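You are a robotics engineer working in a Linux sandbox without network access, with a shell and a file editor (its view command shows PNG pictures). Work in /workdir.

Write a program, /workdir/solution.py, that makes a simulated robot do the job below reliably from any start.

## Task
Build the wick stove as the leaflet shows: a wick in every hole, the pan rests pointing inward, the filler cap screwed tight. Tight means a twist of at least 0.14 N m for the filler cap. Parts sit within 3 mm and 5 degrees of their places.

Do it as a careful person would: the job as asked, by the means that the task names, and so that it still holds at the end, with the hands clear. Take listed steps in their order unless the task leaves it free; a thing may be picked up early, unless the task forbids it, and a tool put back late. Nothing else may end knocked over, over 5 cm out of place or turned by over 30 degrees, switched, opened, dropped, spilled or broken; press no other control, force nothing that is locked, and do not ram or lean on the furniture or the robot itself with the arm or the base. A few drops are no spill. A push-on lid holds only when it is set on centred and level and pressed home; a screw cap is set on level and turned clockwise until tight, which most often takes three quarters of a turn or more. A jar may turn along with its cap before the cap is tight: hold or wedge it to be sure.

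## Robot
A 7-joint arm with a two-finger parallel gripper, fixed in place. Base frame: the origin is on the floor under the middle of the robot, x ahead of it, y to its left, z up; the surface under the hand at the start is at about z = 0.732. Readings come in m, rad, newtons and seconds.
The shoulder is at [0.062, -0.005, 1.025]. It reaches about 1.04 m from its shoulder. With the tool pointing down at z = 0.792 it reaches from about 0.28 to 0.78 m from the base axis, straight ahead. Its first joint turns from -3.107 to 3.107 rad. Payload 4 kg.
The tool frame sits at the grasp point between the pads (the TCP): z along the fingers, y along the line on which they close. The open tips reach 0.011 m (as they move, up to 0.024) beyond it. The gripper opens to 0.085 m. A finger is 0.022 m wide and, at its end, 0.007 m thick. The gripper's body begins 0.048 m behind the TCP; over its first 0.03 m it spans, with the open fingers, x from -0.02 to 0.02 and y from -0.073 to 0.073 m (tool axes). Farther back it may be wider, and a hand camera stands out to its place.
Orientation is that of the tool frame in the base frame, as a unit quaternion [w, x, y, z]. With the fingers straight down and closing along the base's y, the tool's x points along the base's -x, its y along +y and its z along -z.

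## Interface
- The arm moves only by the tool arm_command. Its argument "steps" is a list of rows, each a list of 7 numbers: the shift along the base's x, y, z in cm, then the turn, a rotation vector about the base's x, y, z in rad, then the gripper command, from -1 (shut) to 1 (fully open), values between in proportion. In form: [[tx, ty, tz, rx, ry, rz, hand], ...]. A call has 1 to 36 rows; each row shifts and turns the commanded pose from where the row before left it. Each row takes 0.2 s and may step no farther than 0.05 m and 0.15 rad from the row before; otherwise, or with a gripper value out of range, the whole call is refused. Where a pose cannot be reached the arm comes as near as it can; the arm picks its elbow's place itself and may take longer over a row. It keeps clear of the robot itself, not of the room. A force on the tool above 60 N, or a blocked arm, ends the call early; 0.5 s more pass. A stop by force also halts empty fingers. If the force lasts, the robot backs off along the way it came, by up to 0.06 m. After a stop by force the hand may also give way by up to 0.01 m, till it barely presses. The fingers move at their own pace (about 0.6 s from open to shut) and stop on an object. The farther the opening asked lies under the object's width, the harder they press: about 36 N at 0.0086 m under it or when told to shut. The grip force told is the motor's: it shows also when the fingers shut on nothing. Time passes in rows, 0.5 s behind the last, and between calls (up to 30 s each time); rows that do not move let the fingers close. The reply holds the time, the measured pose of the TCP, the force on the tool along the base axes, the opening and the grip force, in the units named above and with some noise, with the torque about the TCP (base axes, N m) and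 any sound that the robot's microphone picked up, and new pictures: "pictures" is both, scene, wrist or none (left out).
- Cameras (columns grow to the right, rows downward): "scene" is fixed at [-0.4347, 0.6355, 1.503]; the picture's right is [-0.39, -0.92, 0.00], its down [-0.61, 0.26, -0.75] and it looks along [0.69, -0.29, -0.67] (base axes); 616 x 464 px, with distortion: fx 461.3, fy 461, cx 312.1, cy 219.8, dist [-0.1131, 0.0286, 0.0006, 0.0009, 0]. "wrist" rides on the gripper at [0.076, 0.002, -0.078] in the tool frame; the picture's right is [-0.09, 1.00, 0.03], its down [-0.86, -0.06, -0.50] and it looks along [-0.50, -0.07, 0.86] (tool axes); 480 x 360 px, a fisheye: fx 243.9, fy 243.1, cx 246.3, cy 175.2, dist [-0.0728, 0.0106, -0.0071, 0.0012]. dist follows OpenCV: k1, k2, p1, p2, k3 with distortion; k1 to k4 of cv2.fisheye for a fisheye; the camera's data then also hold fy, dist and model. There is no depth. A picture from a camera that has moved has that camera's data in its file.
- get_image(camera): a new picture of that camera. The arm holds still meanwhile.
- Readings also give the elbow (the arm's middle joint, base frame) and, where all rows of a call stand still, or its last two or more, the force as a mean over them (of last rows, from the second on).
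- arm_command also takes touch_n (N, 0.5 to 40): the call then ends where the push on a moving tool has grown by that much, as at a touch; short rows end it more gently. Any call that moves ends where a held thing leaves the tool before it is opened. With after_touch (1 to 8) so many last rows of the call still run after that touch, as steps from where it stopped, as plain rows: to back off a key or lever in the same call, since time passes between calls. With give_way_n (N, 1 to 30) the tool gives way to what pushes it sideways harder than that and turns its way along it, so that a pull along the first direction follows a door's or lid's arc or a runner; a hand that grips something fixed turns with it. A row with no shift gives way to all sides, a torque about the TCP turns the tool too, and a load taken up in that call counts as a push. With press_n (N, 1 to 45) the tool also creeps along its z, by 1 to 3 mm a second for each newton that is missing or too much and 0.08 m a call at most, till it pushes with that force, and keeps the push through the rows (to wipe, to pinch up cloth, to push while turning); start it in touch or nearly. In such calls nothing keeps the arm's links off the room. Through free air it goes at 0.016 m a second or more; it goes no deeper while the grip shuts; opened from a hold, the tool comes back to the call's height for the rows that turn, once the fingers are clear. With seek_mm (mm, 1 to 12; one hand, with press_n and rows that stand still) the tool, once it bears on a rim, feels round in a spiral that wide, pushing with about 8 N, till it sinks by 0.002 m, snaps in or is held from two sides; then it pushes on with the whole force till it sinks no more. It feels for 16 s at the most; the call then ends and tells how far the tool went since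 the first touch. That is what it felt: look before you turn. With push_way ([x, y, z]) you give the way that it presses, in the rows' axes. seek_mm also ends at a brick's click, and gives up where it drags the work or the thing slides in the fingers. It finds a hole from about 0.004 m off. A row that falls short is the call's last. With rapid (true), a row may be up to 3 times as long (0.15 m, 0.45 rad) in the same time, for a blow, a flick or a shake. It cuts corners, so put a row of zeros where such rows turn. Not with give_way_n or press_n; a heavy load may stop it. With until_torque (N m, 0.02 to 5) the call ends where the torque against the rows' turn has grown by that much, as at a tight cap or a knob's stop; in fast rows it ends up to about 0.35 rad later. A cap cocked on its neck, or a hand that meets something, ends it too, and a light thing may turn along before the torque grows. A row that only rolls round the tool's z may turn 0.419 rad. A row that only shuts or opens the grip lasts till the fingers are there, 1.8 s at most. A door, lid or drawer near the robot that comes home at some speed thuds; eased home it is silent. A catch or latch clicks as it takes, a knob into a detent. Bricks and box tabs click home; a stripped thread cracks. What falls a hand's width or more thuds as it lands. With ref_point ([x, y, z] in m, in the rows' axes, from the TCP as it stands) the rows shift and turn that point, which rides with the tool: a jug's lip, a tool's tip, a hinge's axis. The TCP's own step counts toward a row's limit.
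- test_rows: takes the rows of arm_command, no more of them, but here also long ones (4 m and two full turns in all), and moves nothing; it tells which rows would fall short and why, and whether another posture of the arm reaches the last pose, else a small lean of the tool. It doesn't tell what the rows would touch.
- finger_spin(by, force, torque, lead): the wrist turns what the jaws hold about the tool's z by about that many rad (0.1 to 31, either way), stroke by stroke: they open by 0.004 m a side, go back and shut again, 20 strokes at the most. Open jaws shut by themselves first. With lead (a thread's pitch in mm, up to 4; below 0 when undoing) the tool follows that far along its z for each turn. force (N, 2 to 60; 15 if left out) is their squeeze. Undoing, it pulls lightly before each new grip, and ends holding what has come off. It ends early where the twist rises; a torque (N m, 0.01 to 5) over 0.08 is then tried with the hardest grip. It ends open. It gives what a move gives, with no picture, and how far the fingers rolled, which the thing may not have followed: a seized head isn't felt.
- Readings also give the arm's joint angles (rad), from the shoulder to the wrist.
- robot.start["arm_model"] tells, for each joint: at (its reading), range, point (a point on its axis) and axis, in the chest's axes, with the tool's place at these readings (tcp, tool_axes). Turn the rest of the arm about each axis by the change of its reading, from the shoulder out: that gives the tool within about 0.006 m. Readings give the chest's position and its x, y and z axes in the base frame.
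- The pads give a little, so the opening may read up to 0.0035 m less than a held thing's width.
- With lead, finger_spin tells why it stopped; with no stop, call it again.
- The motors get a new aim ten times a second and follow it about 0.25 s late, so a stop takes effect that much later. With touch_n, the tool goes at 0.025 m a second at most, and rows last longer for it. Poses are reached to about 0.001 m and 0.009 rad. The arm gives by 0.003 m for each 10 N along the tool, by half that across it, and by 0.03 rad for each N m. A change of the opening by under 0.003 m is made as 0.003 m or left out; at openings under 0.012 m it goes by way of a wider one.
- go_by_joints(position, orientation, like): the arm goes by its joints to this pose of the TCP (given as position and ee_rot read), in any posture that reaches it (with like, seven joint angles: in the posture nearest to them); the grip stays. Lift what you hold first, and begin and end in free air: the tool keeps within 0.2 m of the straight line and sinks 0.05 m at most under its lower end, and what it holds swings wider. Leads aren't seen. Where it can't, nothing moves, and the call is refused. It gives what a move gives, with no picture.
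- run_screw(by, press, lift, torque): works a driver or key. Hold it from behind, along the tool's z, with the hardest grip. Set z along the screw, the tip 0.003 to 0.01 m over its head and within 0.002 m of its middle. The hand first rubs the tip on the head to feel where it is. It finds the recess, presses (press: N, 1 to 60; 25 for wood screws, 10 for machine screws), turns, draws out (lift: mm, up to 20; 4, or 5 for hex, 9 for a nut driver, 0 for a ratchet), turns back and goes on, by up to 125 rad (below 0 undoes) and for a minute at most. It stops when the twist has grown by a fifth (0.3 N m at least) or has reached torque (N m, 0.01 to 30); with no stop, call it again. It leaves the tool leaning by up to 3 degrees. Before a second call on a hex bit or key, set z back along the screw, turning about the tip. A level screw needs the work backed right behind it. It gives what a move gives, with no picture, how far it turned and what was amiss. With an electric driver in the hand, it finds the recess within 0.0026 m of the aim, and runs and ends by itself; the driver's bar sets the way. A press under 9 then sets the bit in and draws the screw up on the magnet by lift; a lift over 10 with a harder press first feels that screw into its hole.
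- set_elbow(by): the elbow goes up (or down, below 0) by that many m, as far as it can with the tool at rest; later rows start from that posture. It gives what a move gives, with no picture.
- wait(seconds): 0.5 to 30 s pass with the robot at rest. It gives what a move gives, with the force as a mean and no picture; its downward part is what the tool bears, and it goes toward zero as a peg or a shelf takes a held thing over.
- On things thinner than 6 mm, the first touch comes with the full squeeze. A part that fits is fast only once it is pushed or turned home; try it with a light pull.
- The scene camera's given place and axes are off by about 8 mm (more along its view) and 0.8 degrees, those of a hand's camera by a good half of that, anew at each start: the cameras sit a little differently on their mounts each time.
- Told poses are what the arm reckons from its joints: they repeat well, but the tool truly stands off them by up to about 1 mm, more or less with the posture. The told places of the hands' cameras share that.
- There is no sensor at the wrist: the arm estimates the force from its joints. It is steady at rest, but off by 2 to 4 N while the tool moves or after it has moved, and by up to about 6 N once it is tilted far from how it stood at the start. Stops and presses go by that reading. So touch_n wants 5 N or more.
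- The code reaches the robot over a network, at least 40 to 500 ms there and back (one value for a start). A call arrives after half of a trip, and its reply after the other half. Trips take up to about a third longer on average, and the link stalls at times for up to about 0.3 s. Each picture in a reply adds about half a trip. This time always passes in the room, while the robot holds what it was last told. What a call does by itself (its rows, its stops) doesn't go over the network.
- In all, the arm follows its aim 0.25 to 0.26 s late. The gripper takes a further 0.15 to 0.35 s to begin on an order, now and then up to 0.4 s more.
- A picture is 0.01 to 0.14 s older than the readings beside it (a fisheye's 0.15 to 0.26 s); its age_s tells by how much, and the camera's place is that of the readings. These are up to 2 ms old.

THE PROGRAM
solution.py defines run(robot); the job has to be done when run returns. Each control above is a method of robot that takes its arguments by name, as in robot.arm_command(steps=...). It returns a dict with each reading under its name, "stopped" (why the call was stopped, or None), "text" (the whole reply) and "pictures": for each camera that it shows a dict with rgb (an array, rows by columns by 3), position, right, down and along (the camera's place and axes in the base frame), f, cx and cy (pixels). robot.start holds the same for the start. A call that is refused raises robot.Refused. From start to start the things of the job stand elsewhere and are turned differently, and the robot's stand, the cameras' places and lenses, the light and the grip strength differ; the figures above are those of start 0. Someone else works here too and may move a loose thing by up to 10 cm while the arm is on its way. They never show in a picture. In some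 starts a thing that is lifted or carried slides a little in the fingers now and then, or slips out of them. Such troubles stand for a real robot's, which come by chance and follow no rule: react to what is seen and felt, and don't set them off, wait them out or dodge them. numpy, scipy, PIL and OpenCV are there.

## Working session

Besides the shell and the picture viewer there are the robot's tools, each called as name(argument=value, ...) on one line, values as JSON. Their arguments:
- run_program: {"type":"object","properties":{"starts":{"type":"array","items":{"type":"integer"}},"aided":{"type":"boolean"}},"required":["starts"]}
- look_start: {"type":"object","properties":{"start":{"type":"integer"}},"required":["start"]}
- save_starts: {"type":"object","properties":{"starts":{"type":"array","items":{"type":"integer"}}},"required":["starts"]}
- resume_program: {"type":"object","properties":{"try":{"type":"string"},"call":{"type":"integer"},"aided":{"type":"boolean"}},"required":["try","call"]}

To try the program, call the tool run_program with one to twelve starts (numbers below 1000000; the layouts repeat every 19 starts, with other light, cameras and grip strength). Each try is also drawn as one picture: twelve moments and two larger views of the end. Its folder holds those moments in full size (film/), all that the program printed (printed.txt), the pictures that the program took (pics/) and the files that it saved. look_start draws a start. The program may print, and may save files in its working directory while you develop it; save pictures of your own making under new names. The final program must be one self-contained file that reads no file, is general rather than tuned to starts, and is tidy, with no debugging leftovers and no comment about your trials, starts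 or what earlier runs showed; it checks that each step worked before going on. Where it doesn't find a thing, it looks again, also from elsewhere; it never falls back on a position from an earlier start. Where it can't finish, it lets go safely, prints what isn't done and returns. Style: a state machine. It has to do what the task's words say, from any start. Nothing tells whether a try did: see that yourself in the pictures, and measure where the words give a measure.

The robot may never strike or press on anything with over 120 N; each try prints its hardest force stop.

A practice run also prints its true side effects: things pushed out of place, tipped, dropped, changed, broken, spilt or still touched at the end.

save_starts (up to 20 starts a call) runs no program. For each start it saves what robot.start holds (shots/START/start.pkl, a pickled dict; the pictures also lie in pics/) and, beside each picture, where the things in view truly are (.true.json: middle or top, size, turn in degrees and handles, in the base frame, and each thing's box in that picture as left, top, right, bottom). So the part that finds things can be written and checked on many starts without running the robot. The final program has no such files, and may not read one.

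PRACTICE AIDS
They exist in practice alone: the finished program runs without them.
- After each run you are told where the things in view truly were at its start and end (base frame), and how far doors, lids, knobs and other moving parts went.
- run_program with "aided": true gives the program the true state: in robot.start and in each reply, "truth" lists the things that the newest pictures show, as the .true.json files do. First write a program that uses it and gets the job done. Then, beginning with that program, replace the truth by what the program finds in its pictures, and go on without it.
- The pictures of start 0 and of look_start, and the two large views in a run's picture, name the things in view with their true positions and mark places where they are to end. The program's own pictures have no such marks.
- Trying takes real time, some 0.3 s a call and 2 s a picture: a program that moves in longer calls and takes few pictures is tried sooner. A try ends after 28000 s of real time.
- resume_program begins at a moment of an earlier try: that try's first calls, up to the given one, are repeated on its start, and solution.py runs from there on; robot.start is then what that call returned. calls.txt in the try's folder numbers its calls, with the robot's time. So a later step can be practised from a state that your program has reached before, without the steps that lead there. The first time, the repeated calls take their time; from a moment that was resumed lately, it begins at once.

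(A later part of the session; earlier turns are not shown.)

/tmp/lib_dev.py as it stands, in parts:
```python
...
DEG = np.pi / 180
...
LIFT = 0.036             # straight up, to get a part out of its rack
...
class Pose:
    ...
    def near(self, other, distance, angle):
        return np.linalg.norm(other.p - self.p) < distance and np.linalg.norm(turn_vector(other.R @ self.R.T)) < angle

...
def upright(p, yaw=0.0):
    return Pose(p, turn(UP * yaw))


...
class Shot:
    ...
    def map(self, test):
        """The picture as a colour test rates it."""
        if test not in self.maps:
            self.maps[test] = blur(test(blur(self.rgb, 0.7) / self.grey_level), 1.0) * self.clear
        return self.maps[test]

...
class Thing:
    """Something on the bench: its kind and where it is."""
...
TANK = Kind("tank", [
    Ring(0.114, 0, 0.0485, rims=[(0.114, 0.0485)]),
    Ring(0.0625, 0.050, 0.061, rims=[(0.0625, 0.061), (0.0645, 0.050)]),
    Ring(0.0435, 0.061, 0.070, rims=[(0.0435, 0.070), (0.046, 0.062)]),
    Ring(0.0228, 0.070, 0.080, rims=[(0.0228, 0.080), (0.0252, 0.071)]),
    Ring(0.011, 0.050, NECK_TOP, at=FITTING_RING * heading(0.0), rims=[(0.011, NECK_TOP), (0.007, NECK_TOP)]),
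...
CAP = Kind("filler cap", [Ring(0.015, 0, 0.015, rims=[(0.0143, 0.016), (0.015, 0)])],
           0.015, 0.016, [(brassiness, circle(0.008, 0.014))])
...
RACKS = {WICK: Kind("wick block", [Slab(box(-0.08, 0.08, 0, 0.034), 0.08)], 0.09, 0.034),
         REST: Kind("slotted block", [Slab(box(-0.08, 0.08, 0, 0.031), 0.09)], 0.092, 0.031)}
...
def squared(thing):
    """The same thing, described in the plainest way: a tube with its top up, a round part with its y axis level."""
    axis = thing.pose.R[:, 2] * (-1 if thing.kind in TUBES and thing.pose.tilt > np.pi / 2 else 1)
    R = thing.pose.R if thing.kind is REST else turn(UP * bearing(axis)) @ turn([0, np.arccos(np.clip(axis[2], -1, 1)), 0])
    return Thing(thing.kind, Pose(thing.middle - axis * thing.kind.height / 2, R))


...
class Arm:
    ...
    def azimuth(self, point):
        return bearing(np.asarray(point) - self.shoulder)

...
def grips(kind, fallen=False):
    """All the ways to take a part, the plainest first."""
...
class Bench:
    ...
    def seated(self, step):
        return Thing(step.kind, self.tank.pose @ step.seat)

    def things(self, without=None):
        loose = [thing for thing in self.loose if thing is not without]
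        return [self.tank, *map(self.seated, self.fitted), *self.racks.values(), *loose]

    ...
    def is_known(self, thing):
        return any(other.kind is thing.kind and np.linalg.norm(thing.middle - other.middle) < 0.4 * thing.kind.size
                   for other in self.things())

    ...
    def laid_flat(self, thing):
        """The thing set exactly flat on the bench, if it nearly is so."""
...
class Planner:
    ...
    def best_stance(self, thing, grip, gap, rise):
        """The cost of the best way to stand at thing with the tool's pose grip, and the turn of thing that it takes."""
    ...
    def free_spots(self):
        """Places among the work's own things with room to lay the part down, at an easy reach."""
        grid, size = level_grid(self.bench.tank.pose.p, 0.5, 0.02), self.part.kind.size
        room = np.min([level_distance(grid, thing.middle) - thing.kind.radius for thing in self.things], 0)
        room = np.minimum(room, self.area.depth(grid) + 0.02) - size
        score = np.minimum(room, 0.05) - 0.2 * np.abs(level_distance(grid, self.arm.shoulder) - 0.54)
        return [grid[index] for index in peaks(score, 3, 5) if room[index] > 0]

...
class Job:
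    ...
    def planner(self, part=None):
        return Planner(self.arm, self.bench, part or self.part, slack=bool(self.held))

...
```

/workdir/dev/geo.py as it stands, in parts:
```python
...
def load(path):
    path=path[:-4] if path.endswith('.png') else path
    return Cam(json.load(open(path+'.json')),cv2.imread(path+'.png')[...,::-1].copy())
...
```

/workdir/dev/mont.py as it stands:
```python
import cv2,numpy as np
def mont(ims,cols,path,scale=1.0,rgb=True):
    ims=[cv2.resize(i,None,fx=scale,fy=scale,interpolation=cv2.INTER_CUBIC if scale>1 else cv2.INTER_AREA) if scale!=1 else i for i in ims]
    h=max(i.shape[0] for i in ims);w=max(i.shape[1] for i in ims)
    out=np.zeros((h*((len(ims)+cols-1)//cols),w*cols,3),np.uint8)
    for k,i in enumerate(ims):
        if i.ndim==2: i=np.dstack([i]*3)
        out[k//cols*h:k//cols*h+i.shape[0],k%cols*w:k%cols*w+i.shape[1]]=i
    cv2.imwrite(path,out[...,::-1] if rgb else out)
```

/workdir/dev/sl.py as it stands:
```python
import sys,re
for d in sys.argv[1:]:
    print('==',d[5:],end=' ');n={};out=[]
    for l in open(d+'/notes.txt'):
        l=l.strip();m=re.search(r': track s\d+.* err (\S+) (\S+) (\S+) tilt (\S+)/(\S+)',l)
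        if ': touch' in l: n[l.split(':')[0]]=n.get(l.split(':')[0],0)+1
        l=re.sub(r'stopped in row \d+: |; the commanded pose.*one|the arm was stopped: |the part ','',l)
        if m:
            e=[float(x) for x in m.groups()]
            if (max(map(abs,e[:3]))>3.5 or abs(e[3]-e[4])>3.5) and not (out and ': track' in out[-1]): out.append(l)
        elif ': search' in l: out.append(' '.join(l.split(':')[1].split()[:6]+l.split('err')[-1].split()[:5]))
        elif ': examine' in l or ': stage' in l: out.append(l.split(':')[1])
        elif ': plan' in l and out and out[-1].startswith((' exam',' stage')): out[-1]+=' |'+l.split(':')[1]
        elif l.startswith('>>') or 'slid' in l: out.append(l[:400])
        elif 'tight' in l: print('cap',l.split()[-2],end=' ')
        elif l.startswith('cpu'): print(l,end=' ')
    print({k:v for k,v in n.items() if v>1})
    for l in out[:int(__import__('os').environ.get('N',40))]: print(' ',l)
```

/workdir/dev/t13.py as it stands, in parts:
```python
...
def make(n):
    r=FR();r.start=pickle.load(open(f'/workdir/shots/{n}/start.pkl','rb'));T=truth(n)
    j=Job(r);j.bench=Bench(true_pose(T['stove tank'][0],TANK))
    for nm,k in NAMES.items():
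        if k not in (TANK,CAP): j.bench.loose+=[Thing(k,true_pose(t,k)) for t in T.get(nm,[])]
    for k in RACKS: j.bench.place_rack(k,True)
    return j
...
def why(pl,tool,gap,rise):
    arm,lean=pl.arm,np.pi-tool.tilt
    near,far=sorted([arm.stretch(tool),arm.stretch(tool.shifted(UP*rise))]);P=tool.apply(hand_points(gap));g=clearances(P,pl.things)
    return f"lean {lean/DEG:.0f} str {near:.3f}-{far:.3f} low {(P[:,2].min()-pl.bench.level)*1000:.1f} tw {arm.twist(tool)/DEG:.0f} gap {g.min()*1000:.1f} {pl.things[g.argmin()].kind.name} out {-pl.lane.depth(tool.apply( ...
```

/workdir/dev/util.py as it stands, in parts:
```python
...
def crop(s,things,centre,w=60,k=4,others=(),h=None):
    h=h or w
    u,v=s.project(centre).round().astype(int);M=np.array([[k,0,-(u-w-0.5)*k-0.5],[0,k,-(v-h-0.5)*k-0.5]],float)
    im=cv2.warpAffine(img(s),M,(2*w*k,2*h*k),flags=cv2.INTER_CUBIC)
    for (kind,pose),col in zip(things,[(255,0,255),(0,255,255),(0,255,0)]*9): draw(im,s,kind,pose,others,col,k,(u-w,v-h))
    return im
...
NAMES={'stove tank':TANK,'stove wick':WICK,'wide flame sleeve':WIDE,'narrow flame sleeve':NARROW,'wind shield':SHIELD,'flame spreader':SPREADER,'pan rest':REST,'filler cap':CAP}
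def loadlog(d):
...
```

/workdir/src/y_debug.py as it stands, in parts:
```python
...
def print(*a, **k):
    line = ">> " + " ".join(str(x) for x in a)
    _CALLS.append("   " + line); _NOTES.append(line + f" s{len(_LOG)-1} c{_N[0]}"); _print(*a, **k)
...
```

run_program(starts=[5,6,7,8], aided=true)

```text
start 5: the program ran to its end; ended at 2758 s after 1239 calls; force stops 0; side effects: none; picture: runs/017_start5/film.png
truly, at the start (base frame, m): stove tank middle [0.35, 0.485, 0.769], turned -28.0 degrees; stove wick middle [0.018, 0.579, 0.764], turned -45.0 degrees; stove wick middle [0.051, 0.557, 0.764], turned -49.0 degrees; stove wick middle [0.084, 0.535, 0.764], turned -159.0 degrees; stove wick middle [0.118, 0.512, 0.764], turned 128.0 degrees; stove wick middle [0.042, 0.615, 0.764], turned -11.0 degrees; stove wick middle [0.075, 0.593, 0.764], turned -59.0 degrees; stove wick middle [0.109, 0.571, 0.764], turned 107.0 degrees; stove wick middle [0.142, 0.549, 0.764], turned 162.0 degrees; wide flame sleeve middle [0.211, 0.636, 0.771], turned 38.0 degrees; narrow flame sleeve middle [0.157, 0.815, 0.774], turned 153.0 degrees; wind shield middle [0.564, 0.391, 0.776], turned -123.0 degrees; flame spreader middle [0.273, 0.324, 0.741], turned 7.0 degrees; pan rest middle [0.427, 0.266, 0.806], turned -100.0 degrees; pan rest middle [0.481, 0.257, 0.806], turned -100.0 degrees; pan rest middle [0.536, 0.247, 0.806], turned -100.0 degrees
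truly, at the end (base frame, m): stove tank middle [0.349, 0.485, 0.769], turned -28.0 degrees; stove wick middle [0.315, 0.474, 0.8], turned -33.0 degrees; stove wick middle [0.36, 0.45, 0.8], turned 98.0 degrees; stove wick middle [0.332, 0.453, 0.8], turned 83.0 degrees; stove wick middle [0.317, 0.502, 0.8], turned 12.0 degrees; wide flame sleeve middle [0.35, 0.485, 0.831], turned 25.0 degrees; narrow flame sleeve middle [0.35, 0.485, 0.844], turned 126.0 degrees; wind shield middle [0.564, 0.391, 0.776], turned -123.0 degrees; flame spreader middle [0.342, 0.399, 0.794], turned -80.0 degrees; pan rest middle [0.427, 0.266, 0.806], turned -100.0 degrees; pan rest middle [0.481, 0.257, 0.806], turned -100.0 degrees; pan rest middle [0.536, 0.247, 0.806], turned -100.0 degrees; filler cap middle [0.305, 0.401, 0.791], turned 140.0 degrees; leaflet middle [0.457, 0.762, 0.861], turned -45.0 degrees; slotted block middle [0.477, 0.234, 0.745], turned -10.0 degrees; wick block middle [0.08, 0.564, 0.746], turned -34.0 degrees
Not done: flame spreader, wind shield, pan rest 1, pan rest 2, pan rest 3

start 6: the program ran to its end; ended at 2785 s after 1149 calls; force stops 0; side effects: none; picture: runs/017_start6/film.png
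truly, at the start (base frame, m): stove tank middle [0.376, 0.546, 0.77], turned -42.0 degrees; stove wick middle [0.003, 0.621, 0.765], turned 112.0 degrees; stove wick middle [0.029, 0.591, 0.765], turned 105.0 degrees; stove wick middle [0.054, 0.56, 0.765], turned 75.0 degrees; stove wick middle [0.08, 0.529, 0.765], turned -35.0 degrees; stove wick middle [0.037, 0.649, 0.765], turned 62.0 degrees; stove wick middle [0.063, 0.619, 0.765], turned -55.0 degrees; stove wick middle [0.088, 0.588, 0.765], turned -57.0 degrees; stove wick middle [0.114, 0.557, 0.765], turned -38.0 degrees; wide flame sleeve middle [0.291, 0.777, 0.773], turned 17.0 degrees; narrow flame sleeve middle [0.056, 0.775, 0.775], turned 27.0 degrees; wind shield middle [0.483, 0.238, 0.778], turned -174.0 degrees; flame spreader middle [0.212, 0.62, 0.743], turned 26.0 degrees; pan rest middle [0.642, 0.416, 0.807], turned -180.0 degrees; pan rest middle [0.642, 0.361, 0.807], turned -180.0 degrees; pan rest middle [0.642, 0.306, 0.807], turned -180.0 degrees
truly, at the end (base frame, m): stove tank middle [0.376, 0.546, 0.77], turned -43.0 degrees; stove wick middle [0.201, 0.759, 0.736], turned 95.0 degrees; stove wick middle [0.413, 0.548, 0.801], turned 78.0 degrees; stove wick middle [0.34, 0.544, 0.801], turned -73.0 degrees; stove wick middle [0.352, 0.519, 0.801], turned -78.0 degrees; stove wick middle [0.375, 0.582, 0.801], turned 50.0 degrees; stove wick middle [0.402, 0.572, 0.801], turned -54.0 degrees; stove wick middle [0.403, 0.521, 0.801], turned -130.0 degrees; stove wick middle [0.378, 0.51, 0.801], turned -143.0 degrees; wide flame sleeve middle [0.291, 0.777, 0.773], turned 17.0 degrees; narrow flame sleeve middle [0.056, 0.775, 0.775], turned 27.0 degrees; wind shield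 middle [0.483, 0.238, 0.778], turned -174.0 degrees; flame spreader middle [0.211, 0.62, 0.743], turned 26.0 degrees; pan rest middle [0.642, 0.416, 0.807], turned -180.0 degrees; pan rest middle [0.642, 0.361, 0.807], turned -180.0 degrees; pan rest middle [0.642, 0.306, 0.807], turned -180.0 degrees
Not done: wick 7, wide sleeve, narrow sleeve, flame spreader, wind shield, pan rest 1, pan rest 2, pan rest 3

start 7: the program ran to its end; ended at 2071 s after 880 calls; force stops 0; side effects: none; picture: runs/017_start7/film.png
truly, at the start (base frame, m): stove tank middle [0.369, 0.427, 0.764], turned -43.0 degrees; stove wick middle [0.054, 0.547, 0.759], turned -180.0 degrees; stove wick middle [0.084, 0.521, 0.759], turned -138.0 degrees; stove wick middle [0.113, 0.494, 0.759], turned 112.0 degrees; stove wick middle [0.143, 0.467, 0.759], turned 116.0 degrees; stove wick middle [0.084, 0.58, 0.759], turned 166.0 degrees; stove wick middle [0.113, 0.553, 0.759], turned -5.0 degrees; stove wick middle [0.143, 0.526, 0.759], turned -98.0 degrees; stove wick middle [0.172, 0.499, 0.759], turned -171.0 degrees; wide flame sleeve middle [0.262, 0.695, 0.767], turned 97.0 degrees; narrow flame sleeve middle [0.029, 0.662, 0.769], turned 117.0 degrees; wind shield middle [0.444, 0.156, 0.772], turned -72.0 degrees; flame spreader middle [0.263, 0.307, 0.737], turned -162.0 degrees; pan rest middle [0.684, 0.261, 0.801], turned 107.0 degrees; pan rest middle [0.632, 0.245, 0.801], turned 107.0 degrees; pan rest middle [0.579, 0.23, 0.801], turned 107.0 degrees
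truly, at the end (base frame, m): stove tank middle [0.37, 0.428, 0.764], turned -43.0 degrees; stove wick middle [0.37, 0.463, 0.795], turned 77.0 degrees; stove wick middle [0.406, 0.429, 0.795], turned 178.0 degrees; stove wick middle [0.371, 0.392, 0.795], turned -6.0 degrees; stove wick middle [0.345, 0.401, 0.795], turned 58.0 degrees; stove wick middle [0.333, 0.426, 0.795], turned -178.0 degrees; stove wick middle [0.312, 0.653, 0.73], turned -70.0 degrees; stove wick middle [0.395, 0.453, 0.795], turned -143.0 degrees; stove wick middle [0.396, 0.403, 0.795], turned 102.0 degrees; wide flame sleeve middle [0.262, 0.695, 0.767], turned 97.0 degrees; narrow flame sleeve middle [0.029, 0.662, 0.769], turned 117.0 degrees; wind shield middle [0.444, 0.156, 0.772], turned -72.0 degrees; flame spreader middle [0.263, 0.307, 0.737], turned -162.0 degrees; pan rest middle [0.684, 0.261, 0.801], turned 107.0 degrees; pan rest middle [0.632, 0.245, 0.801], turned 107.0 degrees; pan rest middle [0.579, 0.23, 0.801], turned 107.0 degrees
Not done: wick 7, wide sleeve, narrow sleeve, flame spreader, wind shield, pan rest 1, pan rest 2, pan rest 3

start 8: the program ran to its end; ended at 3966 s after 1711 calls; force stops 0; side effects: ws rest1 on the floor; picture: runs/017_start8/film.png
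truly, at the start (base frame, m): stove tank middle [0.482, 0.46, 0.77], turned -27.0 degrees; stove wick middle [0.131, 0.539, 0.765], turned -89.0 degrees; stove wick middle [0.169, 0.527, 0.765], turned 59.0 degrees; stove wick middle [0.207, 0.515, 0.765], turned -39.0 degrees; stove wick middle [0.245, 0.503, 0.765], turned -36.0 degrees; stove wick middle [0.145, 0.581, 0.765], turned 71.0 degrees; stove wick middle [0.183, 0.569, 0.765], turned -83.0 degrees; stove wick middle [0.221, 0.557, 0.765], turned 171.0 degrees; stove wick middle [0.259, 0.545, 0.765], turned -29.0 degrees; wide flame sleeve middle [0.353, 0.646, 0.772], turned 107.0 degrees; narrow flame sleeve middle [0.259, 0.726, 0.775], turned -157.0 degrees; wind shield middle [0.756, 0.325, 0.777], turned 31.0 degrees; flame spreader middle [0.388, 0.306, 0.742], turned 17.0 degrees; pan rest middle [0.546, 0.206, 0.807], turned -119.0 degrees; pan rest middle [0.594, 0.179, 0.807], turned -119.0 degrees; pan rest middle [0.642, 0.152, 0.807], turned -119.0 degrees
truly, at the end (base frame, m): stove tank middle [0.536, 0.439, 0.77], turned -28.0 degrees; stove wick middle [0.547, 0.405, 0.801], turned -58.0 degrees; stove wick middle [0.501, 0.428, 0.801], turned -87.0 degrees; stove wick middle [0.519, 0.407, 0.801], turned -94.0 degrees; stove wick middle [0.504, 0.455, 0.801], turned 72.0 degrees; wide flame sleeve middle [0.536, 0.438, 0.832], turned 49.0 degrees; narrow flame sleeve middle [0.536, 0.439, 0.845], turned -153.0 degrees; wind shield middle [0.536, 0.44, 0.829], turned 35.0 degrees; flame spreader middle [0.537, 0.439, 0.894], turned 20.0 degrees; pan rest middle [0.569, 0.503, 0.853], turned 62.0 degrees; pan rest middle [0.576, 0.379, 0.853], turned -57.0 degrees; filler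 cap middle [0.492, 0.354, 0.792], turned 19.0 degrees; leaflet middle [0.607, 0.714, 0.862], turned -39.0 degrees; slotted block middle [0.582, 0.159, 0.746], turned -29.0 degrees; small palm oil bottle middle [0.744, 0.103, 0.788], turned -23.0 degrees; small palm oil bottle middle [0.846, 0.171, 0.788], turned -34.0 degrees
Not done: pan rest 3
```

```bash
cd /workdir && N=48 python3 dev/sl.py runs/017_start5 runs/017_start6 | cut -c1-190
```

```text
== 017_start5 cap 18.27 cpu 989 {'wick 7': 2, 'wick 3': 15, 'wick 6': 2}
  >> wick 3, carry: let go s38 c163
  search s51 c194 0.31 0.24 0.21 -2.9 52.3 -50.7 tilt 0.7/26
   examine s55 c202 0.34 42.41 err -3.4 52.2 -49.6 tilt 0.1/26 | plan s55 c202 2.66 0.00 0.00 12.00 | plan s60 c226 2.54 0.00 0.00 12.00
  >> wick 7, carry: let go s62 c236
  search s75 c268 0.27 0.23 0.20 0.7 -0.5 -0.5 tilt 93.4/90
   examine s79 c276 0.38 5.92 err 0.0 -0.4 -1.1 tilt 89.7/90
   stage s79 c276 12.44 0.11 -0.11 0.01 90.00 | plan s79 c276 6.61 90.00 0.00 58.00
   examine s86 c302 0.41 5.35 err 0.7 -0.2 -1.6 tilt 88.4/90 | plan s86 c302 3.84 37.00 53.00 12.00 | plan s91 c328 2.47 0.00 0.00 12.00
  wick 3: track s95 c347 0.29 0.29 -0.44 11.80 err -1.2 -1.8 -0.6 tilt 0.2/8
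  >> wick 6, choose: no such part is to be seen s120 c473
  search s133 c503 0.33 0.31 0.23 22.0 17.3 -30.8 tilt 1.0/0
   examine s137 c511 0.33 42.05 err -27.8 2.1 -29.9 tilt 0.0/0
  >> wick 6, choose: the hand cannot get at s137 c511
  search s150 c540 0.30 0.19 0.18 0.6 -0.2 0.8 tilt 74.0/72
   examine s154 c548 0.35 84.76 err 0.2 0.2 -1.2 tilt 71.9/72
   stage s154 c548 15.08 0.11 -0.12 0.01 90.00 | plan s154 c548 7.71 90.00 23.37 58.00
   examine s161 c571 0.40 5.35 err 0.2 -0.1 -1.6 tilt 86.5/90 | plan s161 c571 5.36 53.00 37.00 12.00 | plan s166 c603 0.03 0.00 0.00 3.50 | plan s171 c627 2.91 24.00 24.00 56.00 | plan s176
  >> flame spreader, carry: let go s178 c664
  search s191 c695 0.39 0.34 0.30 8.4 87.9 93.1 tilt 5.4/172
   examine s195 c703 0.48 149.09 err 8.1 86.0 83.1 tilt 179.4/172
  >> flame spreader, choose: the hand cannot get at s195 c703
  search s208 c732 0.39 0.32 0.29 8.0 84.4 99.4 tilt 9.8/172
   examine s212 c740 0.48 149.05 err 8.1 85.9 83.1 tilt 179.1/172
  >> flame spreader, choose: the hand cannot get at s212 c740
  search s225 c769 0.41 0.32 0.30 7.2 85.4 99.4 tilt 9.0/172
   examine s229 c777 0.47 149.29 err 8.2 86.0 83.3 tilt 179.6/172
  >> flame spreader, choose: the hand cannot get at s229 c777
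  search s242 c807 0.39 0.33 0.30 7.9 87.7 93.6 tilt 5.3/172
   examine s246 c815 0.48 149.22 err 8.0 86.0 83.2 tilt 179.6/172
  >> flame spreader, choose: the hand cannot get at s246 c815
  search s259 c844 0.38 0.34 0.32 7.2 85.7 99.2 tilt 9.0/172
   examine s263 c852 0.47 149.17 err 8.2 86.1 83.2 tilt 179.8/172
  >> flame spreader, choose: the hand cannot get at s263 c852
  search s276 c881 0.41 0.31 0.31 6.9 85.5 99.7 tilt 7.9/172
   examine s280 c889 0.49 148.89 err 8.1 86.0 82.9 tilt 179.6/172
  >> flame spreader, choose: the hand cannot get at s280 c889
  search s293 c918 0.41 0.32 0.28 7.4 85.2 98.8 tilt 8.8/172
   examine s297 c926 0.49 149.39 err 8.1 85.9 83.4 tilt 179.5/172
  >> flame spreader, choose: the hand cannot get at s297 c926
  search s310 c956 0.39 0.32 0.30 7.7 88.3 93.7 tilt 7.2/172
   examine s314 c964 0.47 150.24 err 8.1 86.4 84.3 tilt 179.1/172
  >> flame spreader, choose: the hand cannot get at s314 c964
  search s327 c993 0.38 0.34 0.33 8.4 84.6 101.2 tilt 12.0/172
   examine s331 c1001 0.39 156.38 err 7.4 87.5 90.4 tilt 12.3/172
  >> flame spreader, examine: the arm fell short s331 c1004
  search s344 c1035 0.38 0.32 0.28 7.3 85.2 99.3 tilt 9.0/172
   examine s348 c1043 0.48 149.01 err 8.0 85.9 83.0 tilt 179.5/172
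  >> flame spreader, choose: the hand cannot get at s348 c1043
== 017_start6 cap 18.29 cpu 1269 {'wick 3': 10, 'wick 8': 2}
  >> filler cap, carry: let go s21 c52
  search s34 c84 0.49 0.29 0.26 filler cap: search s34 c84
   examine s38 c92 0.54 8.13 | plan s38 c92 3.77 12.00 12.00 30.00 | plan s45 c155 2.17 0.00 0.00 12.00 | plan s50 c178 2.60 0.00 0.00 12.00 | plan s55 c199 2.57 0.00 0.00 12.00
  >> wick 3, carry: let go s57 c211
  search s70 c243 0.33 0.27 0.27 -0.0 -0.4 -0.0 tilt 90.7/90
   examine s74 c251 0.35 85.85 err -0.6 -1.0 -0.0 tilt 87.0/90 | plan s74 c251 6.67 53.00 33.95 12.00
  wick 3: track s78 c270 0.47 0.47 -0.18 11.90 err -0.0 0.1 1.1 tilt 0.2/4
  >> wick 3, inspect: is not to be seen in its place s87 c316
  >> wick 3, inspect: is not to be seen in its place s89 c322
  search s102 c352 0.31 0.24 0.17 -0.5 -0.8 0.3 tilt 88.0/90
   examine s106 c360 0.41 5.66 err -0.4 -0.6 -0.2 tilt 91.3/90
   stage s106 c360 9.01 0.16 0.05 0.01 90.00 | plan s106 c360 3.59 116.00 26.00 12.00
   examine s113 c388 0.39 5.36 err -0.0 -0.9 -0.5 tilt 91.2/90 | plan s113 c388 3.42 37.00 53.00 12.00 | plan s118 c417 2.52 0.00 0.00 12.00 | plan s123 c440 2.55 0.00 0.00 12.00 | plan s128
  >> wick 6, carry: let go s135 c495
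  search s148 c527 0.31 0.23 0.19 -0.2 -0.9 2.6 tilt 80.2/90
   examine s152 c535 0.38 6.26 err 0.0 -1.0 0.4 tilt 88.4/90 | plan s152 c535 2.57 0.00 0.00 12.00
  >> wick 7, choose: the hand cannot get at s157 c557
  search s170 c588 0.29 0.23 0.20 -1.0 0.0 1.6 tilt 95.1/90
   examine s174 c596 0.37 5.83 err 0.0 -1.0 -0.0 tilt 91.3/90
  >> wick 7, choose: the hand cannot get at s174 c596
  search s187 c628 0.31 0.25 0.21 -0.8 -1.7 4.0 tilt 78.5/90
   examine s191 c636 0.37 6.19 err 0.1 -1.1 0.3 tilt 87.1/90
  >> wick 7, choose: the hand cannot get at s191 c636
  search s204 c666 0.29 0.20 0.19 -1.2 -0.8 2.7 tilt 99.3/90
   examine s208 c674 0.36 6.69 err -0.6 -1.1 0.8 tilt 95.4/90
  >> wick 7, choose: the hand cannot get at s208 c674
  search s221 c707 0.30 0.23 0.22 -0.6 -0.5 2.2 tilt 97.5/90
   examine s225 c715 0.38 6.00 err 0.1 -0.9 0.1 tilt 92.6/90
  >> wick 7, choose: the hand cannot get at s225 c715
  search s238 c746 0.31 0.24 0.18 -0.4 0.0 0.4 tilt 88.5/90
   examine s242 c754 0.38 5.84 err 0.0 -0.9 -0.0 tilt 90.6/90
  >> wick 7, choose: the hand cannot get at s242 c754
  search s255 c784 0.29 0.20 0.19 -1.4 -0.9 2.8 tilt 99.3/90
   examine s259 c792 0.37 6.38 err -0.0 -1.0 0.5 tilt 91.8/90
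  >> wick 7, choose: the hand cannot get at s259 c792
  search s272 c825 0.30 0.26 0.21 0.1 -0.7 1.8 tilt 83.5/90
   examine s276 c833 0.39 6.24 err -0.1 -0.8 0.4 tilt 89.4/90
  >> wick 7, choose: the hand cannot get at s276 c833
  search s289 c864 0.29 0.20 0.18 -1.0 -0.4 1.8 tilt 96.5/90
   examine s293 c872 0.37 5.92 err -0.1 -0.9 0.1 tilt 92.9/90
  >> wick 7, choose: the hand cannot get at s293 c872
  search s306 c902 0.27 0.19 0.18 -1.6 -1.5 3.7 tilt 77.8/90
   examine s310 c910 0.37 6.25 err -0.2 -0.8 0.4 tilt 88.6/90
  >> wick 7, choose: the hand cannot get at s310 c910
  search s323 c942 0.32 0.26 0.22 -0.8 -0.4 0.3 tilt 90.3/90
   examine s327 c950 0.38 6.18 err -0.1 -0.9 0.3 tilt 91.7/90
  >> wick 7, choose: the hand cannot get at s327 c950
  search s340 c982 0.32 0.25 0.21 -0.1 -1.6 4.1 tilt 79.0/90
```

```bash
cd /workdir && sed -i "s/elif ': plan' in l and out and out\[-1\].startswith((' exam',' stage'))/elif ': plan' in l and out and out[-1].startswith((' exam',' stage')) and '|' not in out[-1]/" dev/sl.py && N=14 python3 dev/sl.py runs/017_start7 | cut -c1-150;  N=44 python3 dev/sl.py runs/017_start8 | cut -c1-150; python3 - <<'E'
import cv2,numpy as np
ims=[cv2.imread(f'runs/017_start{n}/film.png')[600:,50:590] for n in (5,6,7,8)]
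cv2.imwrite('/tmp/n.png',cv2.resize(np.vstack([np.hstack(ims[:2]),np.hstack(ims[2:])]),None,fx=1.4,fy=1.4,interpolation=cv2.INTER_CUBIC))
E
```

```text
== 017_start7 cap 18.27 cpu 1038 {}
  >> wick 7, carry: let go s58 c248
  search s71 c279 0.27 0.16 0.15 1.3 0.6 -0.0 tilt 91.7/90
   examine s75 c287 0.38 5.31 err -0.1 0.1 -0.2 tilt 89.8/90 | plan s75 c287 2.52 0.00 0.00 12.00
  >> wick 7, choose: the hand cannot get at s80 c313
  search s93 c342 0.29 0.18 0.17 0.8 -0.4 1.1 tilt 94.7/90
   examine s97 c350 0.38 5.30 err -0.1 -0.0 -0.2 tilt 90.6/90
  >> wick 7, choose: the hand cannot get at s97 c350
  search s110 c380 0.26 0.18 0.17 0.2 -0.8 0.6 tilt 93.0/90
   examine s114 c388 0.38 5.36 err -0.2 0.2 -0.1 tilt 90.7/90
  >> wick 7, choose: the hand cannot get at s114 c388
  search s127 c417 0.26 0.26 0.19 9.1 25.7 -29.2 tilt 3.8/0
   examine s131 c425 0.33 41.30 err -26.2 -10.8 -29.2 tilt 0.2/0
  >> wick 7, choose: the hand cannot get at s131 c425
  search s144 c454 0.27 0.17 0.16 1.1 -0.1 0.7 tilt 92.6/90
== 017_start8 cap 18.29 cpu 1565 {'wick 8': 2, 'wick 6': 2, 'pan rest 1': 4}
  >> wick 2, carry: let go s35 c140
  search s48 c170 0.31 0.27 0.25 -0.5 0.5 -1.1 tilt 86.0/90
   examine s52 c178 0.37 5.33 err -0.0 0.9 -1.3 tilt 88.6/90
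   stage s52 c178 6.63 0.06 -0.18 0.01 90.00 | plan s52 c178 0.67 90.00 0.00 12.00
   examine s59 c204 0.33 5.68 err 0.8 0.6 -0.9 tilt 87.9/90 | plan s59 c204 3.97 53.00 37.00 12.00
  wick 5: slid s81 c309  err -0.8 -1.1 -3.1 tilt 0.3/0
  >> wick 6, carry: let go s86 c334
  search s99 c364 0.27 0.23 0.20 3.1 27.5 -29.8 tilt 1.1/0
   examine s103 c372 0.30 40.87 err 2.8 27.3 -30.7 tilt 0.0/0 | plan s103 c372 2.57 0.00 0.00 12.00
  >> wick 6, choose: the hand cannot get at s108 c400
  search s121 c429 0.24 0.22 0.19 21.0 17.7 -28.4 tilt 2.8/0
   examine s125 c437 0.30 40.11 err 21.0 17.0 -31.5 tilt 0.0/0
  >> wick 6, choose: the hand cannot get at s125 c437
  search s138 c466 0.25 0.21 0.18 -0.4 -0.1 1.6 tilt 99.0/90
   examine s142 c474 0.34 6.20 err -0.9 0.1 -0.4 tilt 92.8/90
   stage s142 c474 9.24 0.07 -0.20 0.01 90.00 | plan s142 c474 1.84 116.00 26.00 12.00
  wick 6: slid s144 c485  err -1.9 -0.4 -5.9 tilt 90.6/90
  wick 6: track s145 c488 0.47 0.47 0.92 12.00 err 1.2 0.3 -4.5 tilt 89.8/90
   examine s149 c504 0.37 5.48 err -0.1 0.5 -0.1 tilt 87.7/90 | plan s149 c504 4.74 37.00 53.00 12.00
  wide sleeve: track s157 c540 0.56 0.58 3.74 3.60 err -0.1 0.7 3.8 tilt 0.1/0
  wide sleeve: slid s157 c540  err -0.1 1.2 0.0 tilt 0.4/0
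  >> narrow sleeve, carry: let go s161 c560
  search s174 c591 0.47 0.45 0.33 225.9 -83.3 22.9 tilt 18.3/90
   examine s178 c599 0.24 47.42 err 222.8 -84.8 18.8 tilt 172.4/90
   examine s182 c608 0.42 26.93 err -0.1 0.8 -1.7 tilt 88.9/90 | plan s182 c608 4.26 53.00 37.00 55.00
  >> pan rest 2, carry: let go s200 c696
  search s213 c726 0.68 0.37 0.34 -0.4 -0.0 -0.2 tilt 90.4/90
   examine s217 c734 0.73 2.00 err 0.2 0.1 -0.6 tilt 90.0/90 yaw 0.1 | plan s217 c734 1.25 16.00 17.57 5.00
   stage s223 c760 12.01 0.08 -0.22 0.00 90.00 | plan s223 c760 4.95 127.00 37.00 15.00
  >> pan rest 1, carry: the held thing left the tool s225 c771
  search s238 c801 0.35 0.35 0.35 -8.0 -71.2 -15.8 tilt 52.2/2
   examine s242 c809 0.33 116.68 err -8.8 -75.8 -15.5 tilt 49.2/2 yaw -63.6
  >> pan rest 1, examine: the arm fell short s243 c814
  search s256 c843 0.50 0.44 0.42 360.0 -159.8 -14.3 tilt 135.6/2
   examine s260 c851 0.39 55.30 err 356.7 -157.7 -13.5 tilt 135.9/2 yaw -1.5
   examine s264 c860 0.52 7.70 err 356.6 -265.2 -49.2 tilt 90.2/2 yaw 165.2 | plan s264 c860 0.54 0.00 1.51 5.00
  >> pan rest 1, inspect: does not sit right s270 c903
  >> pan rest 3, choose: the hand cannot get at s272 c909
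  search s285 c938 0.36 0.35 0.35 -414.1 -449.9 -113.9 tilt 73.7/2
  >> pan rest 3, examine: the arm fell short s286 c942
  search s299 c971 0.50 0.49 0.45 367.2 -460.4 -51.7 tilt 157.6/2
   examine s303 c979 0.35 66.56 err 368.4 -457.9 -51.5 tilt 158.1/2 yaw -171.9
   examine s307 c988 0.39 57.26 err 428.0 -387.5 -56.6 tilt 139.2/2 yaw -63.4
   examine s311 c997 0.45 8.77 err 445.6 -514.2 -93.8 tilt 90.8/2 yaw 98.6
```

View /tmp/n.png

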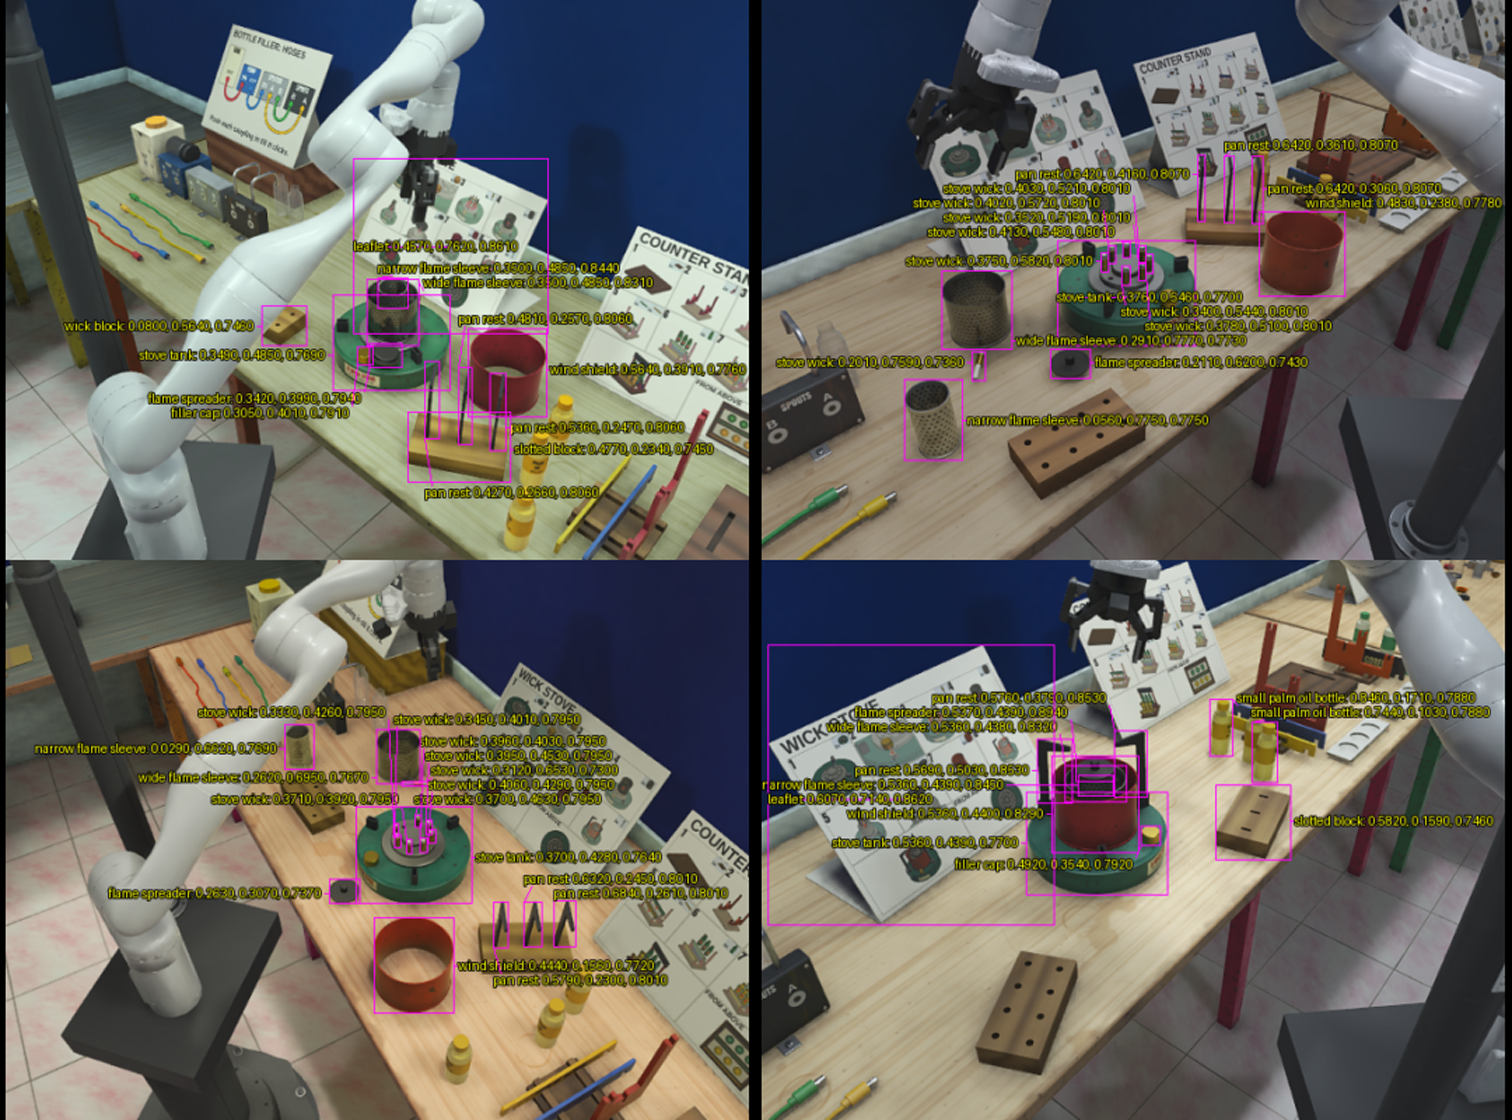

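```bash
cd /workdir && awk '/^76[0-9] |^77[0-1] /' runs/017_start8/trace.txt | cut -c1-250; grep -n "tank s" runs/017_start8/notes.txt | awk '$0~/ 0\.[0-3][0-9] [0-9.]+ err/' | head; grep "pan rest [12]" runs/017_start8/notes.txt | grep -v "survey\|search\|examine" | cut -c1-140 | head -60; cd dev; python3 - <<'E'
from util import *
last=None
for f in sorted(glob.glob('../runs/017_start8/log*.pkl')):
    for r in pickle.load(open(f,'rb'))[1]:
        T=[t for t in r.get('truth',[]) if t['name']=='stove tank']
        if T and (last is None or np.linalg.norm(np.array(T[0]['centre'])-last)>0.003):
            last=np.array(T[0]['centre']);print(r['call'],r['step'],r['tag'],last,T[0]['yaw'])
E
```

```text
760 t1597.4 send/follow/_follow2/go/locate [0.6471, 0.3253, 0.8107] F[0.3, 3.3, -1.5] T[-0.5, 0.17, 0.12] gap 0.0504 j7 1.225 
761 t1598.2 send/rest/shoot/_shoot2/locate [0.6468, 0.3252, 0.8109] F[0.2, 3.22, -1.63] T[-0.49, 0.16, 0.12] gap 0.0504 j7 1.225 
762 t1599.7 send/line/pick [0.6399, 0.3065, 0.7827] F[-0.2, 1.5, -3.5] T[-0.06, 0.03, -0.03] gap 0.0243 j7 1.278 
763 t1601.7 send/line/pick [0.6478, 0.3259, 0.7552] F[0.6, 0.4, -1.6] T[-0.06, 0.24, 0.12] gap 0.0243 j7 1.267 
764 t1602.4 send/line/settle/pick [0.6479, 0.3247, 0.7564] F[0.5, 2.9, -2.7] T[-0.43, 0.16, 0.14] gap 0.0243 j7 1.276 
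765 t1603.2 send/line/settle/pick [0.6474, 0.326, 0.7554] F[-0.3, 2.3, -2.4] T[-0.26, 0.31, -0.01] gap 0.0243 j7 1.272 
766 t1603.9 send/line/settle/pick [0.6479, 0.3257, 0.7554] F[0.0, 2.3, -2.7] T[-0.25, 0.3, -0.01] gap 0.0243 j7 1.272 
767 t1605.7 send/rest/grip/pick [0.6478, 0.3259, 0.7557] F[-0.11, 2.33, -2.35] T[-0.17, 0.17, -0.01] gap 0.0159 j7 1.272 
768 t1607.3 send/line/pick [0.6482, 0.3246, 0.7918] F[0.6, 0.8, -2.8] T[-0.15, 0.35, 0.25] gap 0.0159 j7 1.234 
769 t1608.0 send/rest/shoot/_shoot2/pick [0.6483, 0.3247, 0.792] F[0.41, 0.78, -2.82] T[-0.15, 0.3, 0.22] gap 0.0159 j7 1.234 
770 t1612.1 send/follow/_follow2/go/approach [0.4738, 0.4013, 0.9894] F[-0.3, 0.9, -1.0] T[-0.23, 0.2, -0.02] gap 0.0 j7 -0.831 heard: thud stopped in row 17: the held thing left the tool; the commanded pose is now the measured one
771 t1613.0 send/rest/recover [0.4736, 0.4015, 0.9896] F[0.03, 1.04, -0.81] T[-0.1, 0.25, 0.06] gap 0.0 j7 -0.831 heard: thud
25:filler cap: tank s22 c53 0.10 225.72 err -51.7 21.8 -0.6 tilt 0.0/0 yaw 0.5
26:filler cap: tank s23 c55 0.12 453.49 err -47.8 23.4 -0.6 tilt 0.0/0 yaw 0.3
pan rest 2: plan s197 c679 2.55 16.00 17.69 5.00
pan rest 2: locate s199 c683 0.75 0.99 err -0.5 0.3 -1.2 tilt 1.5/2 yaw -0.4
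pan rest 2: track s200 c694  err -0.0 -0.1 -1.0 tilt 1.6/2 yaw 0.4
pan rest 2: dropped s200 c696 6.00 32.00 0.60 0.23 1.04
>> pan rest 2, carry: let go s200 c696
pan rest 2: tank s201 c702 0.59 137.18 err 0.3 -0.5 -0.6 tilt 0.0/0 yaw 0.5
pan rest 2: plan s217 c734 1.25 16.00 17.57 5.00
pan rest 2: locate s219 c738 0.75 0.99 err -0.6 0.7 -1.5 tilt 1.2/2 yaw -0.3
pan rest 2: track s220 c744  err 0.6 0.9 -0.9 tilt 1.4/2 yaw -0.2
pan rest 2: track s221 c747  err 0.2 -0.5 -1.5 tilt 0.4/1 yaw -0.6
pan rest 2: tank s221 c747 0.65 40.41 err 0.1 0.4 -0.6 tilt 0.0/0 yaw 0.6
pan rest 2: touch s221 c752 -0.12
pan rest 2: press s221 c753 -0.36
pan rest 2: tank s223 c760 0.58 155.82 err -0.0 0.4 -0.6 tilt 0.0/0 yaw 0.4
pan rest 2: inspect s223 c760 0.49 0.99 -0.92 -1.92 -0.16 1.22 err -0.1 -1.2 -1.7 tilt 1.2/2 yaw 0.8
pan rest 1: stage s223 c760 12.01 0.08 -0.22 0.00 90.00
pan rest 1: plan s223 c760 4.95 127.00 37.00 15.00
pan rest 1: locate s224 c762 0.81 0.99 err 0.3 -0.1 -0.1 tilt 90.0/90 yaw 0.1
pan rest 1: track s225 c770  err 0.5 -0.0 0.1 tilt 89.8/90 yaw 0.1
>> pan rest 1, carry: the arm was stopped: stopped in row 17: the held thing left the tool; the commanded pose is now the measured one s225 
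pan rest 1: tank s226 c777 0.58 134.20 err 0.5 -0.3 -0.6 tilt 0.0/0 yaw 0.5
pan rest 1: tank s244 c819 0.60 134.17 err -0.2 0.1 -0.6 tilt 0.0/0 yaw 0.5
pan rest 1: plan s264 c860 0.54 0.00 1.51 5.00
pan rest 1: locate s266 c864 0.71 0.99 err 0.7 0.6 -1.8 tilt 1.7/2 yaw -0.6
pan rest 1: track s267 c873  err 0.0 0.0 -1.2 tilt 1.8/2 yaw -0.5
pan rest 1: track s268 c876  err -0.2 -0.0 -1.6 tilt 0.1/0 yaw -0.5
pan rest 1: tank s268 c876 0.67 50.19 err 0.4 -0.1 -0.6 tilt 0.0/0 yaw 0.5
pan rest 1: touch s268 c879 26.01
pan rest 1: touch s268 c884 26.01
pan rest 1: touch s268 c889 26.01
pan rest 1: touch s268 c894 25.83
pan rest 1: seek s268 c895 0.01
pan rest 1: press s268 c896 -0.10
pan rest 1: tank s270 c903 0.52 209.96 err 0.3 -0.7 -0.6 tilt 0.0/0 yaw 0.8
pan rest 1: inspect s270 c903 0.55 0.99 1.19 4.08 -2.16 0.45 err 1.1 2.4 -3.2 tilt 0.4/2 yaw -0.8
>> pan rest 1, inspect: the part does not sit right s270 c903
pan rest 1: tank s272 c909 0.52 211.45 err 0.5 -0.3 -0.6 tilt 0.0/0 yaw 0.8
pan rest 1: inspect s272 c909 0.55 0.99 1.33 3.74 -1.15 0.30 err 1.2 2.4 -2.2 tilt 0.3/2 yaw -0.4
3 filler cap calibrate [0.482 0.46  0.77 ] -27.0
45 filler cap locate [0.535 0.438 0.77 ] -27.0
```

```bash
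cd /workdir/dev && export OMP_NUM_THREADS=1 && cat >> t13.py <<'E'
def restore(d,i):
    L=loadlog(d);s=L[i];j=make(int(d.split('start')[1])%19);b=j.bench;b.tank.pose=s.things[0].pose
    b.loose=[];b.racks={}
    for t in s.things[1:]:
        st=[x for x in j.steps if x.kind is t.kind and b.seated(x).pose.near(t.pose,0.009 if t.kind is CAP else 1e-6,0.01)]
        if st: j.steps.remove(st[0]);b.fitted.append(st[0])
        elif t.kind in RACKS.values(): b.racks[[k for k in RACKS if RACKS[k] is t.kind][0]]=t
        else: b.loose.append(t)
    b.homes=[Thing(t.kind,upright(t.pose.p,t.pose.yaw)) for t in L[20].things if t.kind in NAMES.values() and t.kind is not TANK and not b.is_known(t)]
    return j,L
E
cat > t56.py <<'E'
from t13 import *
import collections
j,L=restore(sys.argv[1],int(sys.argv[2]));b=j.bench
part=b.laid_flat(squared(b.loose[-1]));b.loose[-1]=part;j.part=part;pl=j.planner()
print(part.middle,part.pose.R[:,2],part.pose.tilt/DEG,j.arm.azimuth(part.middle)/DEG,pl.free_spots())
G=grips(part.kind,True)
ok=[(c,g,sp) for g in G for c,sp in [pl.best_stance(part,g.pose,g.opening,LIFT)] if c<99]
print(len(ok))
for c,g,sp in sorted(ok,key=lambda x:x[0])[:5]: print(round(c,1),g.width,why(pl,part.pose@sp@g.pose,g.opening,LIFT))
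E
python3 t56.py ../runs/017_start6 174; python3 t56.py ../runs/017_start7 97
```

```text
[0.2    0.759  0.7359] [ 0.9882  0.1532 -0.0001] 90.00691888258036 79.82703022673073 [array([0.1961, 0.4853, 0.7301]), array([0.4361, 0.3653, 0.7301]), array([0.3361, 0.3453, 0.7301])]
0
[0.3128 0.6526 0.7303] [ 0.9293  0.3693 -0.0001] 90.00511443903984 69.25259444971496 [array([0.5698, 0.1275, 0.7245]), array([0.4698, 0.2875, 0.7245]), array([0.5498, 0.4075, 0.7245])]
0
```

```bash
cd /workdir && grep -E "wick 3: (track|touch|seek|press|inspect|locate|plan|tank) s(7[4-9]|8[0-7]) " runs/017_start6/notes.txt | cut -d: -f2 | cut -c1-110; echo; grep -E "wick 3: (track|touch|seek|press|inspect|locate|plan|tank) s(9[1-9]|10[7-9]|11[01]) " runs/017_start5/notes.txt | cut -d: -f2| cut -c1-110; cd dev; cat > t57.py <<'E'
from util import *
ims=[]
for a in sys.argv[2:]:
    d,ii=a.split(':');L=loadlog('../runs/'+d)
    for i in map(int,ii.split(',')):
        s=L[i];w=int(sys.argv[1])
        if s.held is not None: pose=s.tool@s.held;ims.append(crop(s,[(s.kind,pose)],Thing(s.kind,pose).middle,w=w,k=180//w))
        else: t=s.things[-1];ims.append(crop(s,[(t.kind,t.pose)],t.middle,w=w,k=180//w))
ims+=[ims[0]*0]*(-len(ims)%5)
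cv2.imwrite('/tmp/n.png',np.vstack([np.hstack(ims[k:k+5]) for k in range(0,len(ims),5)])[...,::-1])
E
python3 t57.py 90 017_start6:75,76,77,78,85 017_start5:92,93,94,95,105
```

```text
 plan s74 c251 6.67 53.00 33.95 12.00
 locate s75 c254 0.60 0.70 err -1.0 0.2 -0.0 tilt 87.0/90
 track s76 c260 0.42 0.42 -0.44 11.90 err -1.3 0.3 -0.2 tilt 86.9/90
 track s77 c263 0.48 0.48 0.00 11.90 err -0.6 -0.5 0.6 tilt 0.2/3
 tank s77 c263 0.64 219.15 err -0.3 -1.2 0.1 tilt 0.0/0 yaw 0.4
 touch s77 c269 28.98
 track s78 c270 0.47 0.47 -0.18 11.90 err -0.0 0.1 1.1 tilt 0.2/4
 touch s78 c272 28.97
 track s79 c273 0.45 0.45 -0.67 11.90 err -0.2 0.3 1.0 tilt 0.3/5
 touch s79 c278 28.51
 track s80 c279 0.44 0.44 -0.83 11.90 err -0.7 1.2 1.1 tilt 0.4/6
 touch s80 c284 28.67
 track s81 c285 0.42 0.42 -0.60 11.90 err -1.3 0.6 0.8 tilt 0.1/7
 touch s81 c289 28.22
 track s82 c290 0.39 0.39 0.10 11.90 err -1.6 1.8 0.4 tilt 0.2/9
 touch s82 c295 28.41
 track s83 c296 0.34 0.35 1.94 11.60 err -1.4 1.7 0.3 tilt 0.2/11
 touch s83 c301 28.15
 track s84 c302 0.31 0.31 2.09 11.60 err -2.8 1.5 0.3 tilt 0.4/12
 touch s84 c304 27.71
 track s85 c305 0.31 0.31 0.05 11.60 err -2.8 1.7 0.0 tilt 0.0/13
 touch s85 c307 16.26
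 press s85 c308 14.32
 tank s87 c316 0.64 679.94 err 0.1 -0.9 0.1 tilt 0.0/0 yaw 0.5
 inspect s87 c316 0.19 0.62 0.39 -1.34 3.18 0.50 err 25.0 10.4 3.3 tilt 0.5/0

 plan s91 c328 2.47 0.00 0.00 12.00
 locate s92 c330 0.56 0.91 err 0.2 -0.4 -1.0 tilt 0.0/0
 track s93 c337 0.43 0.44 1.30 11.80 err 0.1 0.0 -1.0 tilt 0.0/0
 track s94 c340 0.32 0.32 0.67 11.80 err 0.2 -0.3 -0.5 tilt 0.3/0
 tank s94 c340 0.64 263.32 err 1.1 -0.7 -1.0 tilt 0.0/0 yaw -0.5
 touch s94 c346 30.41
 track s95 c347 0.29 0.29 -0.44 11.80 err -1.2 -1.8 -0.6 tilt 0.2/8
 touch s95 c350 27.70
 track s96 c351 0.30 0.30 -0.72 11.80 err -1.5 -1.8 -1.3 tilt 0.1/10
 touch s96 c356 27.70
 track s97 c357 0.29 0.29 -0.68 11.80 err -1.3 -1.6 -1.3 tilt 0.3/10
 touch s97 c362 27.50
 track s98 c363 0.29 0.31 0.51 11.80 err -1.1 -1.8 -1.4 tilt 0.2/8
 touch s98 c365 27.60
 track s99 c366 0.29 0.29 -0.51 11.80 err -0.9 -1.7 -1.4 tilt 0.2/8
 touch s99 c371 28.00
 track s107 c406 0.43 0.43 -0.29 11.80 err -0.2 -0.6 -1.5 tilt 0.3/3
 touch s107 c411 27.50
 track s108 c412 0.44 0.44 0.03 11.80 err -0.2 -0.6 -1.5 tilt 0.1/2
 touch s108 c415 26.70
 seek s108 c416 -1.00
 press s108 c417 -1.00
 tank s110 c424 0.64 632.60 err 0.6 -0.7 -1.0 tilt 0.0/0 yaw -0.4
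 inspect s110 c424 0.45 0.79 0.28 -1.10 -0.23 0.74 err 0.6 -1.0 -1.2 tilt 0.7/0
```

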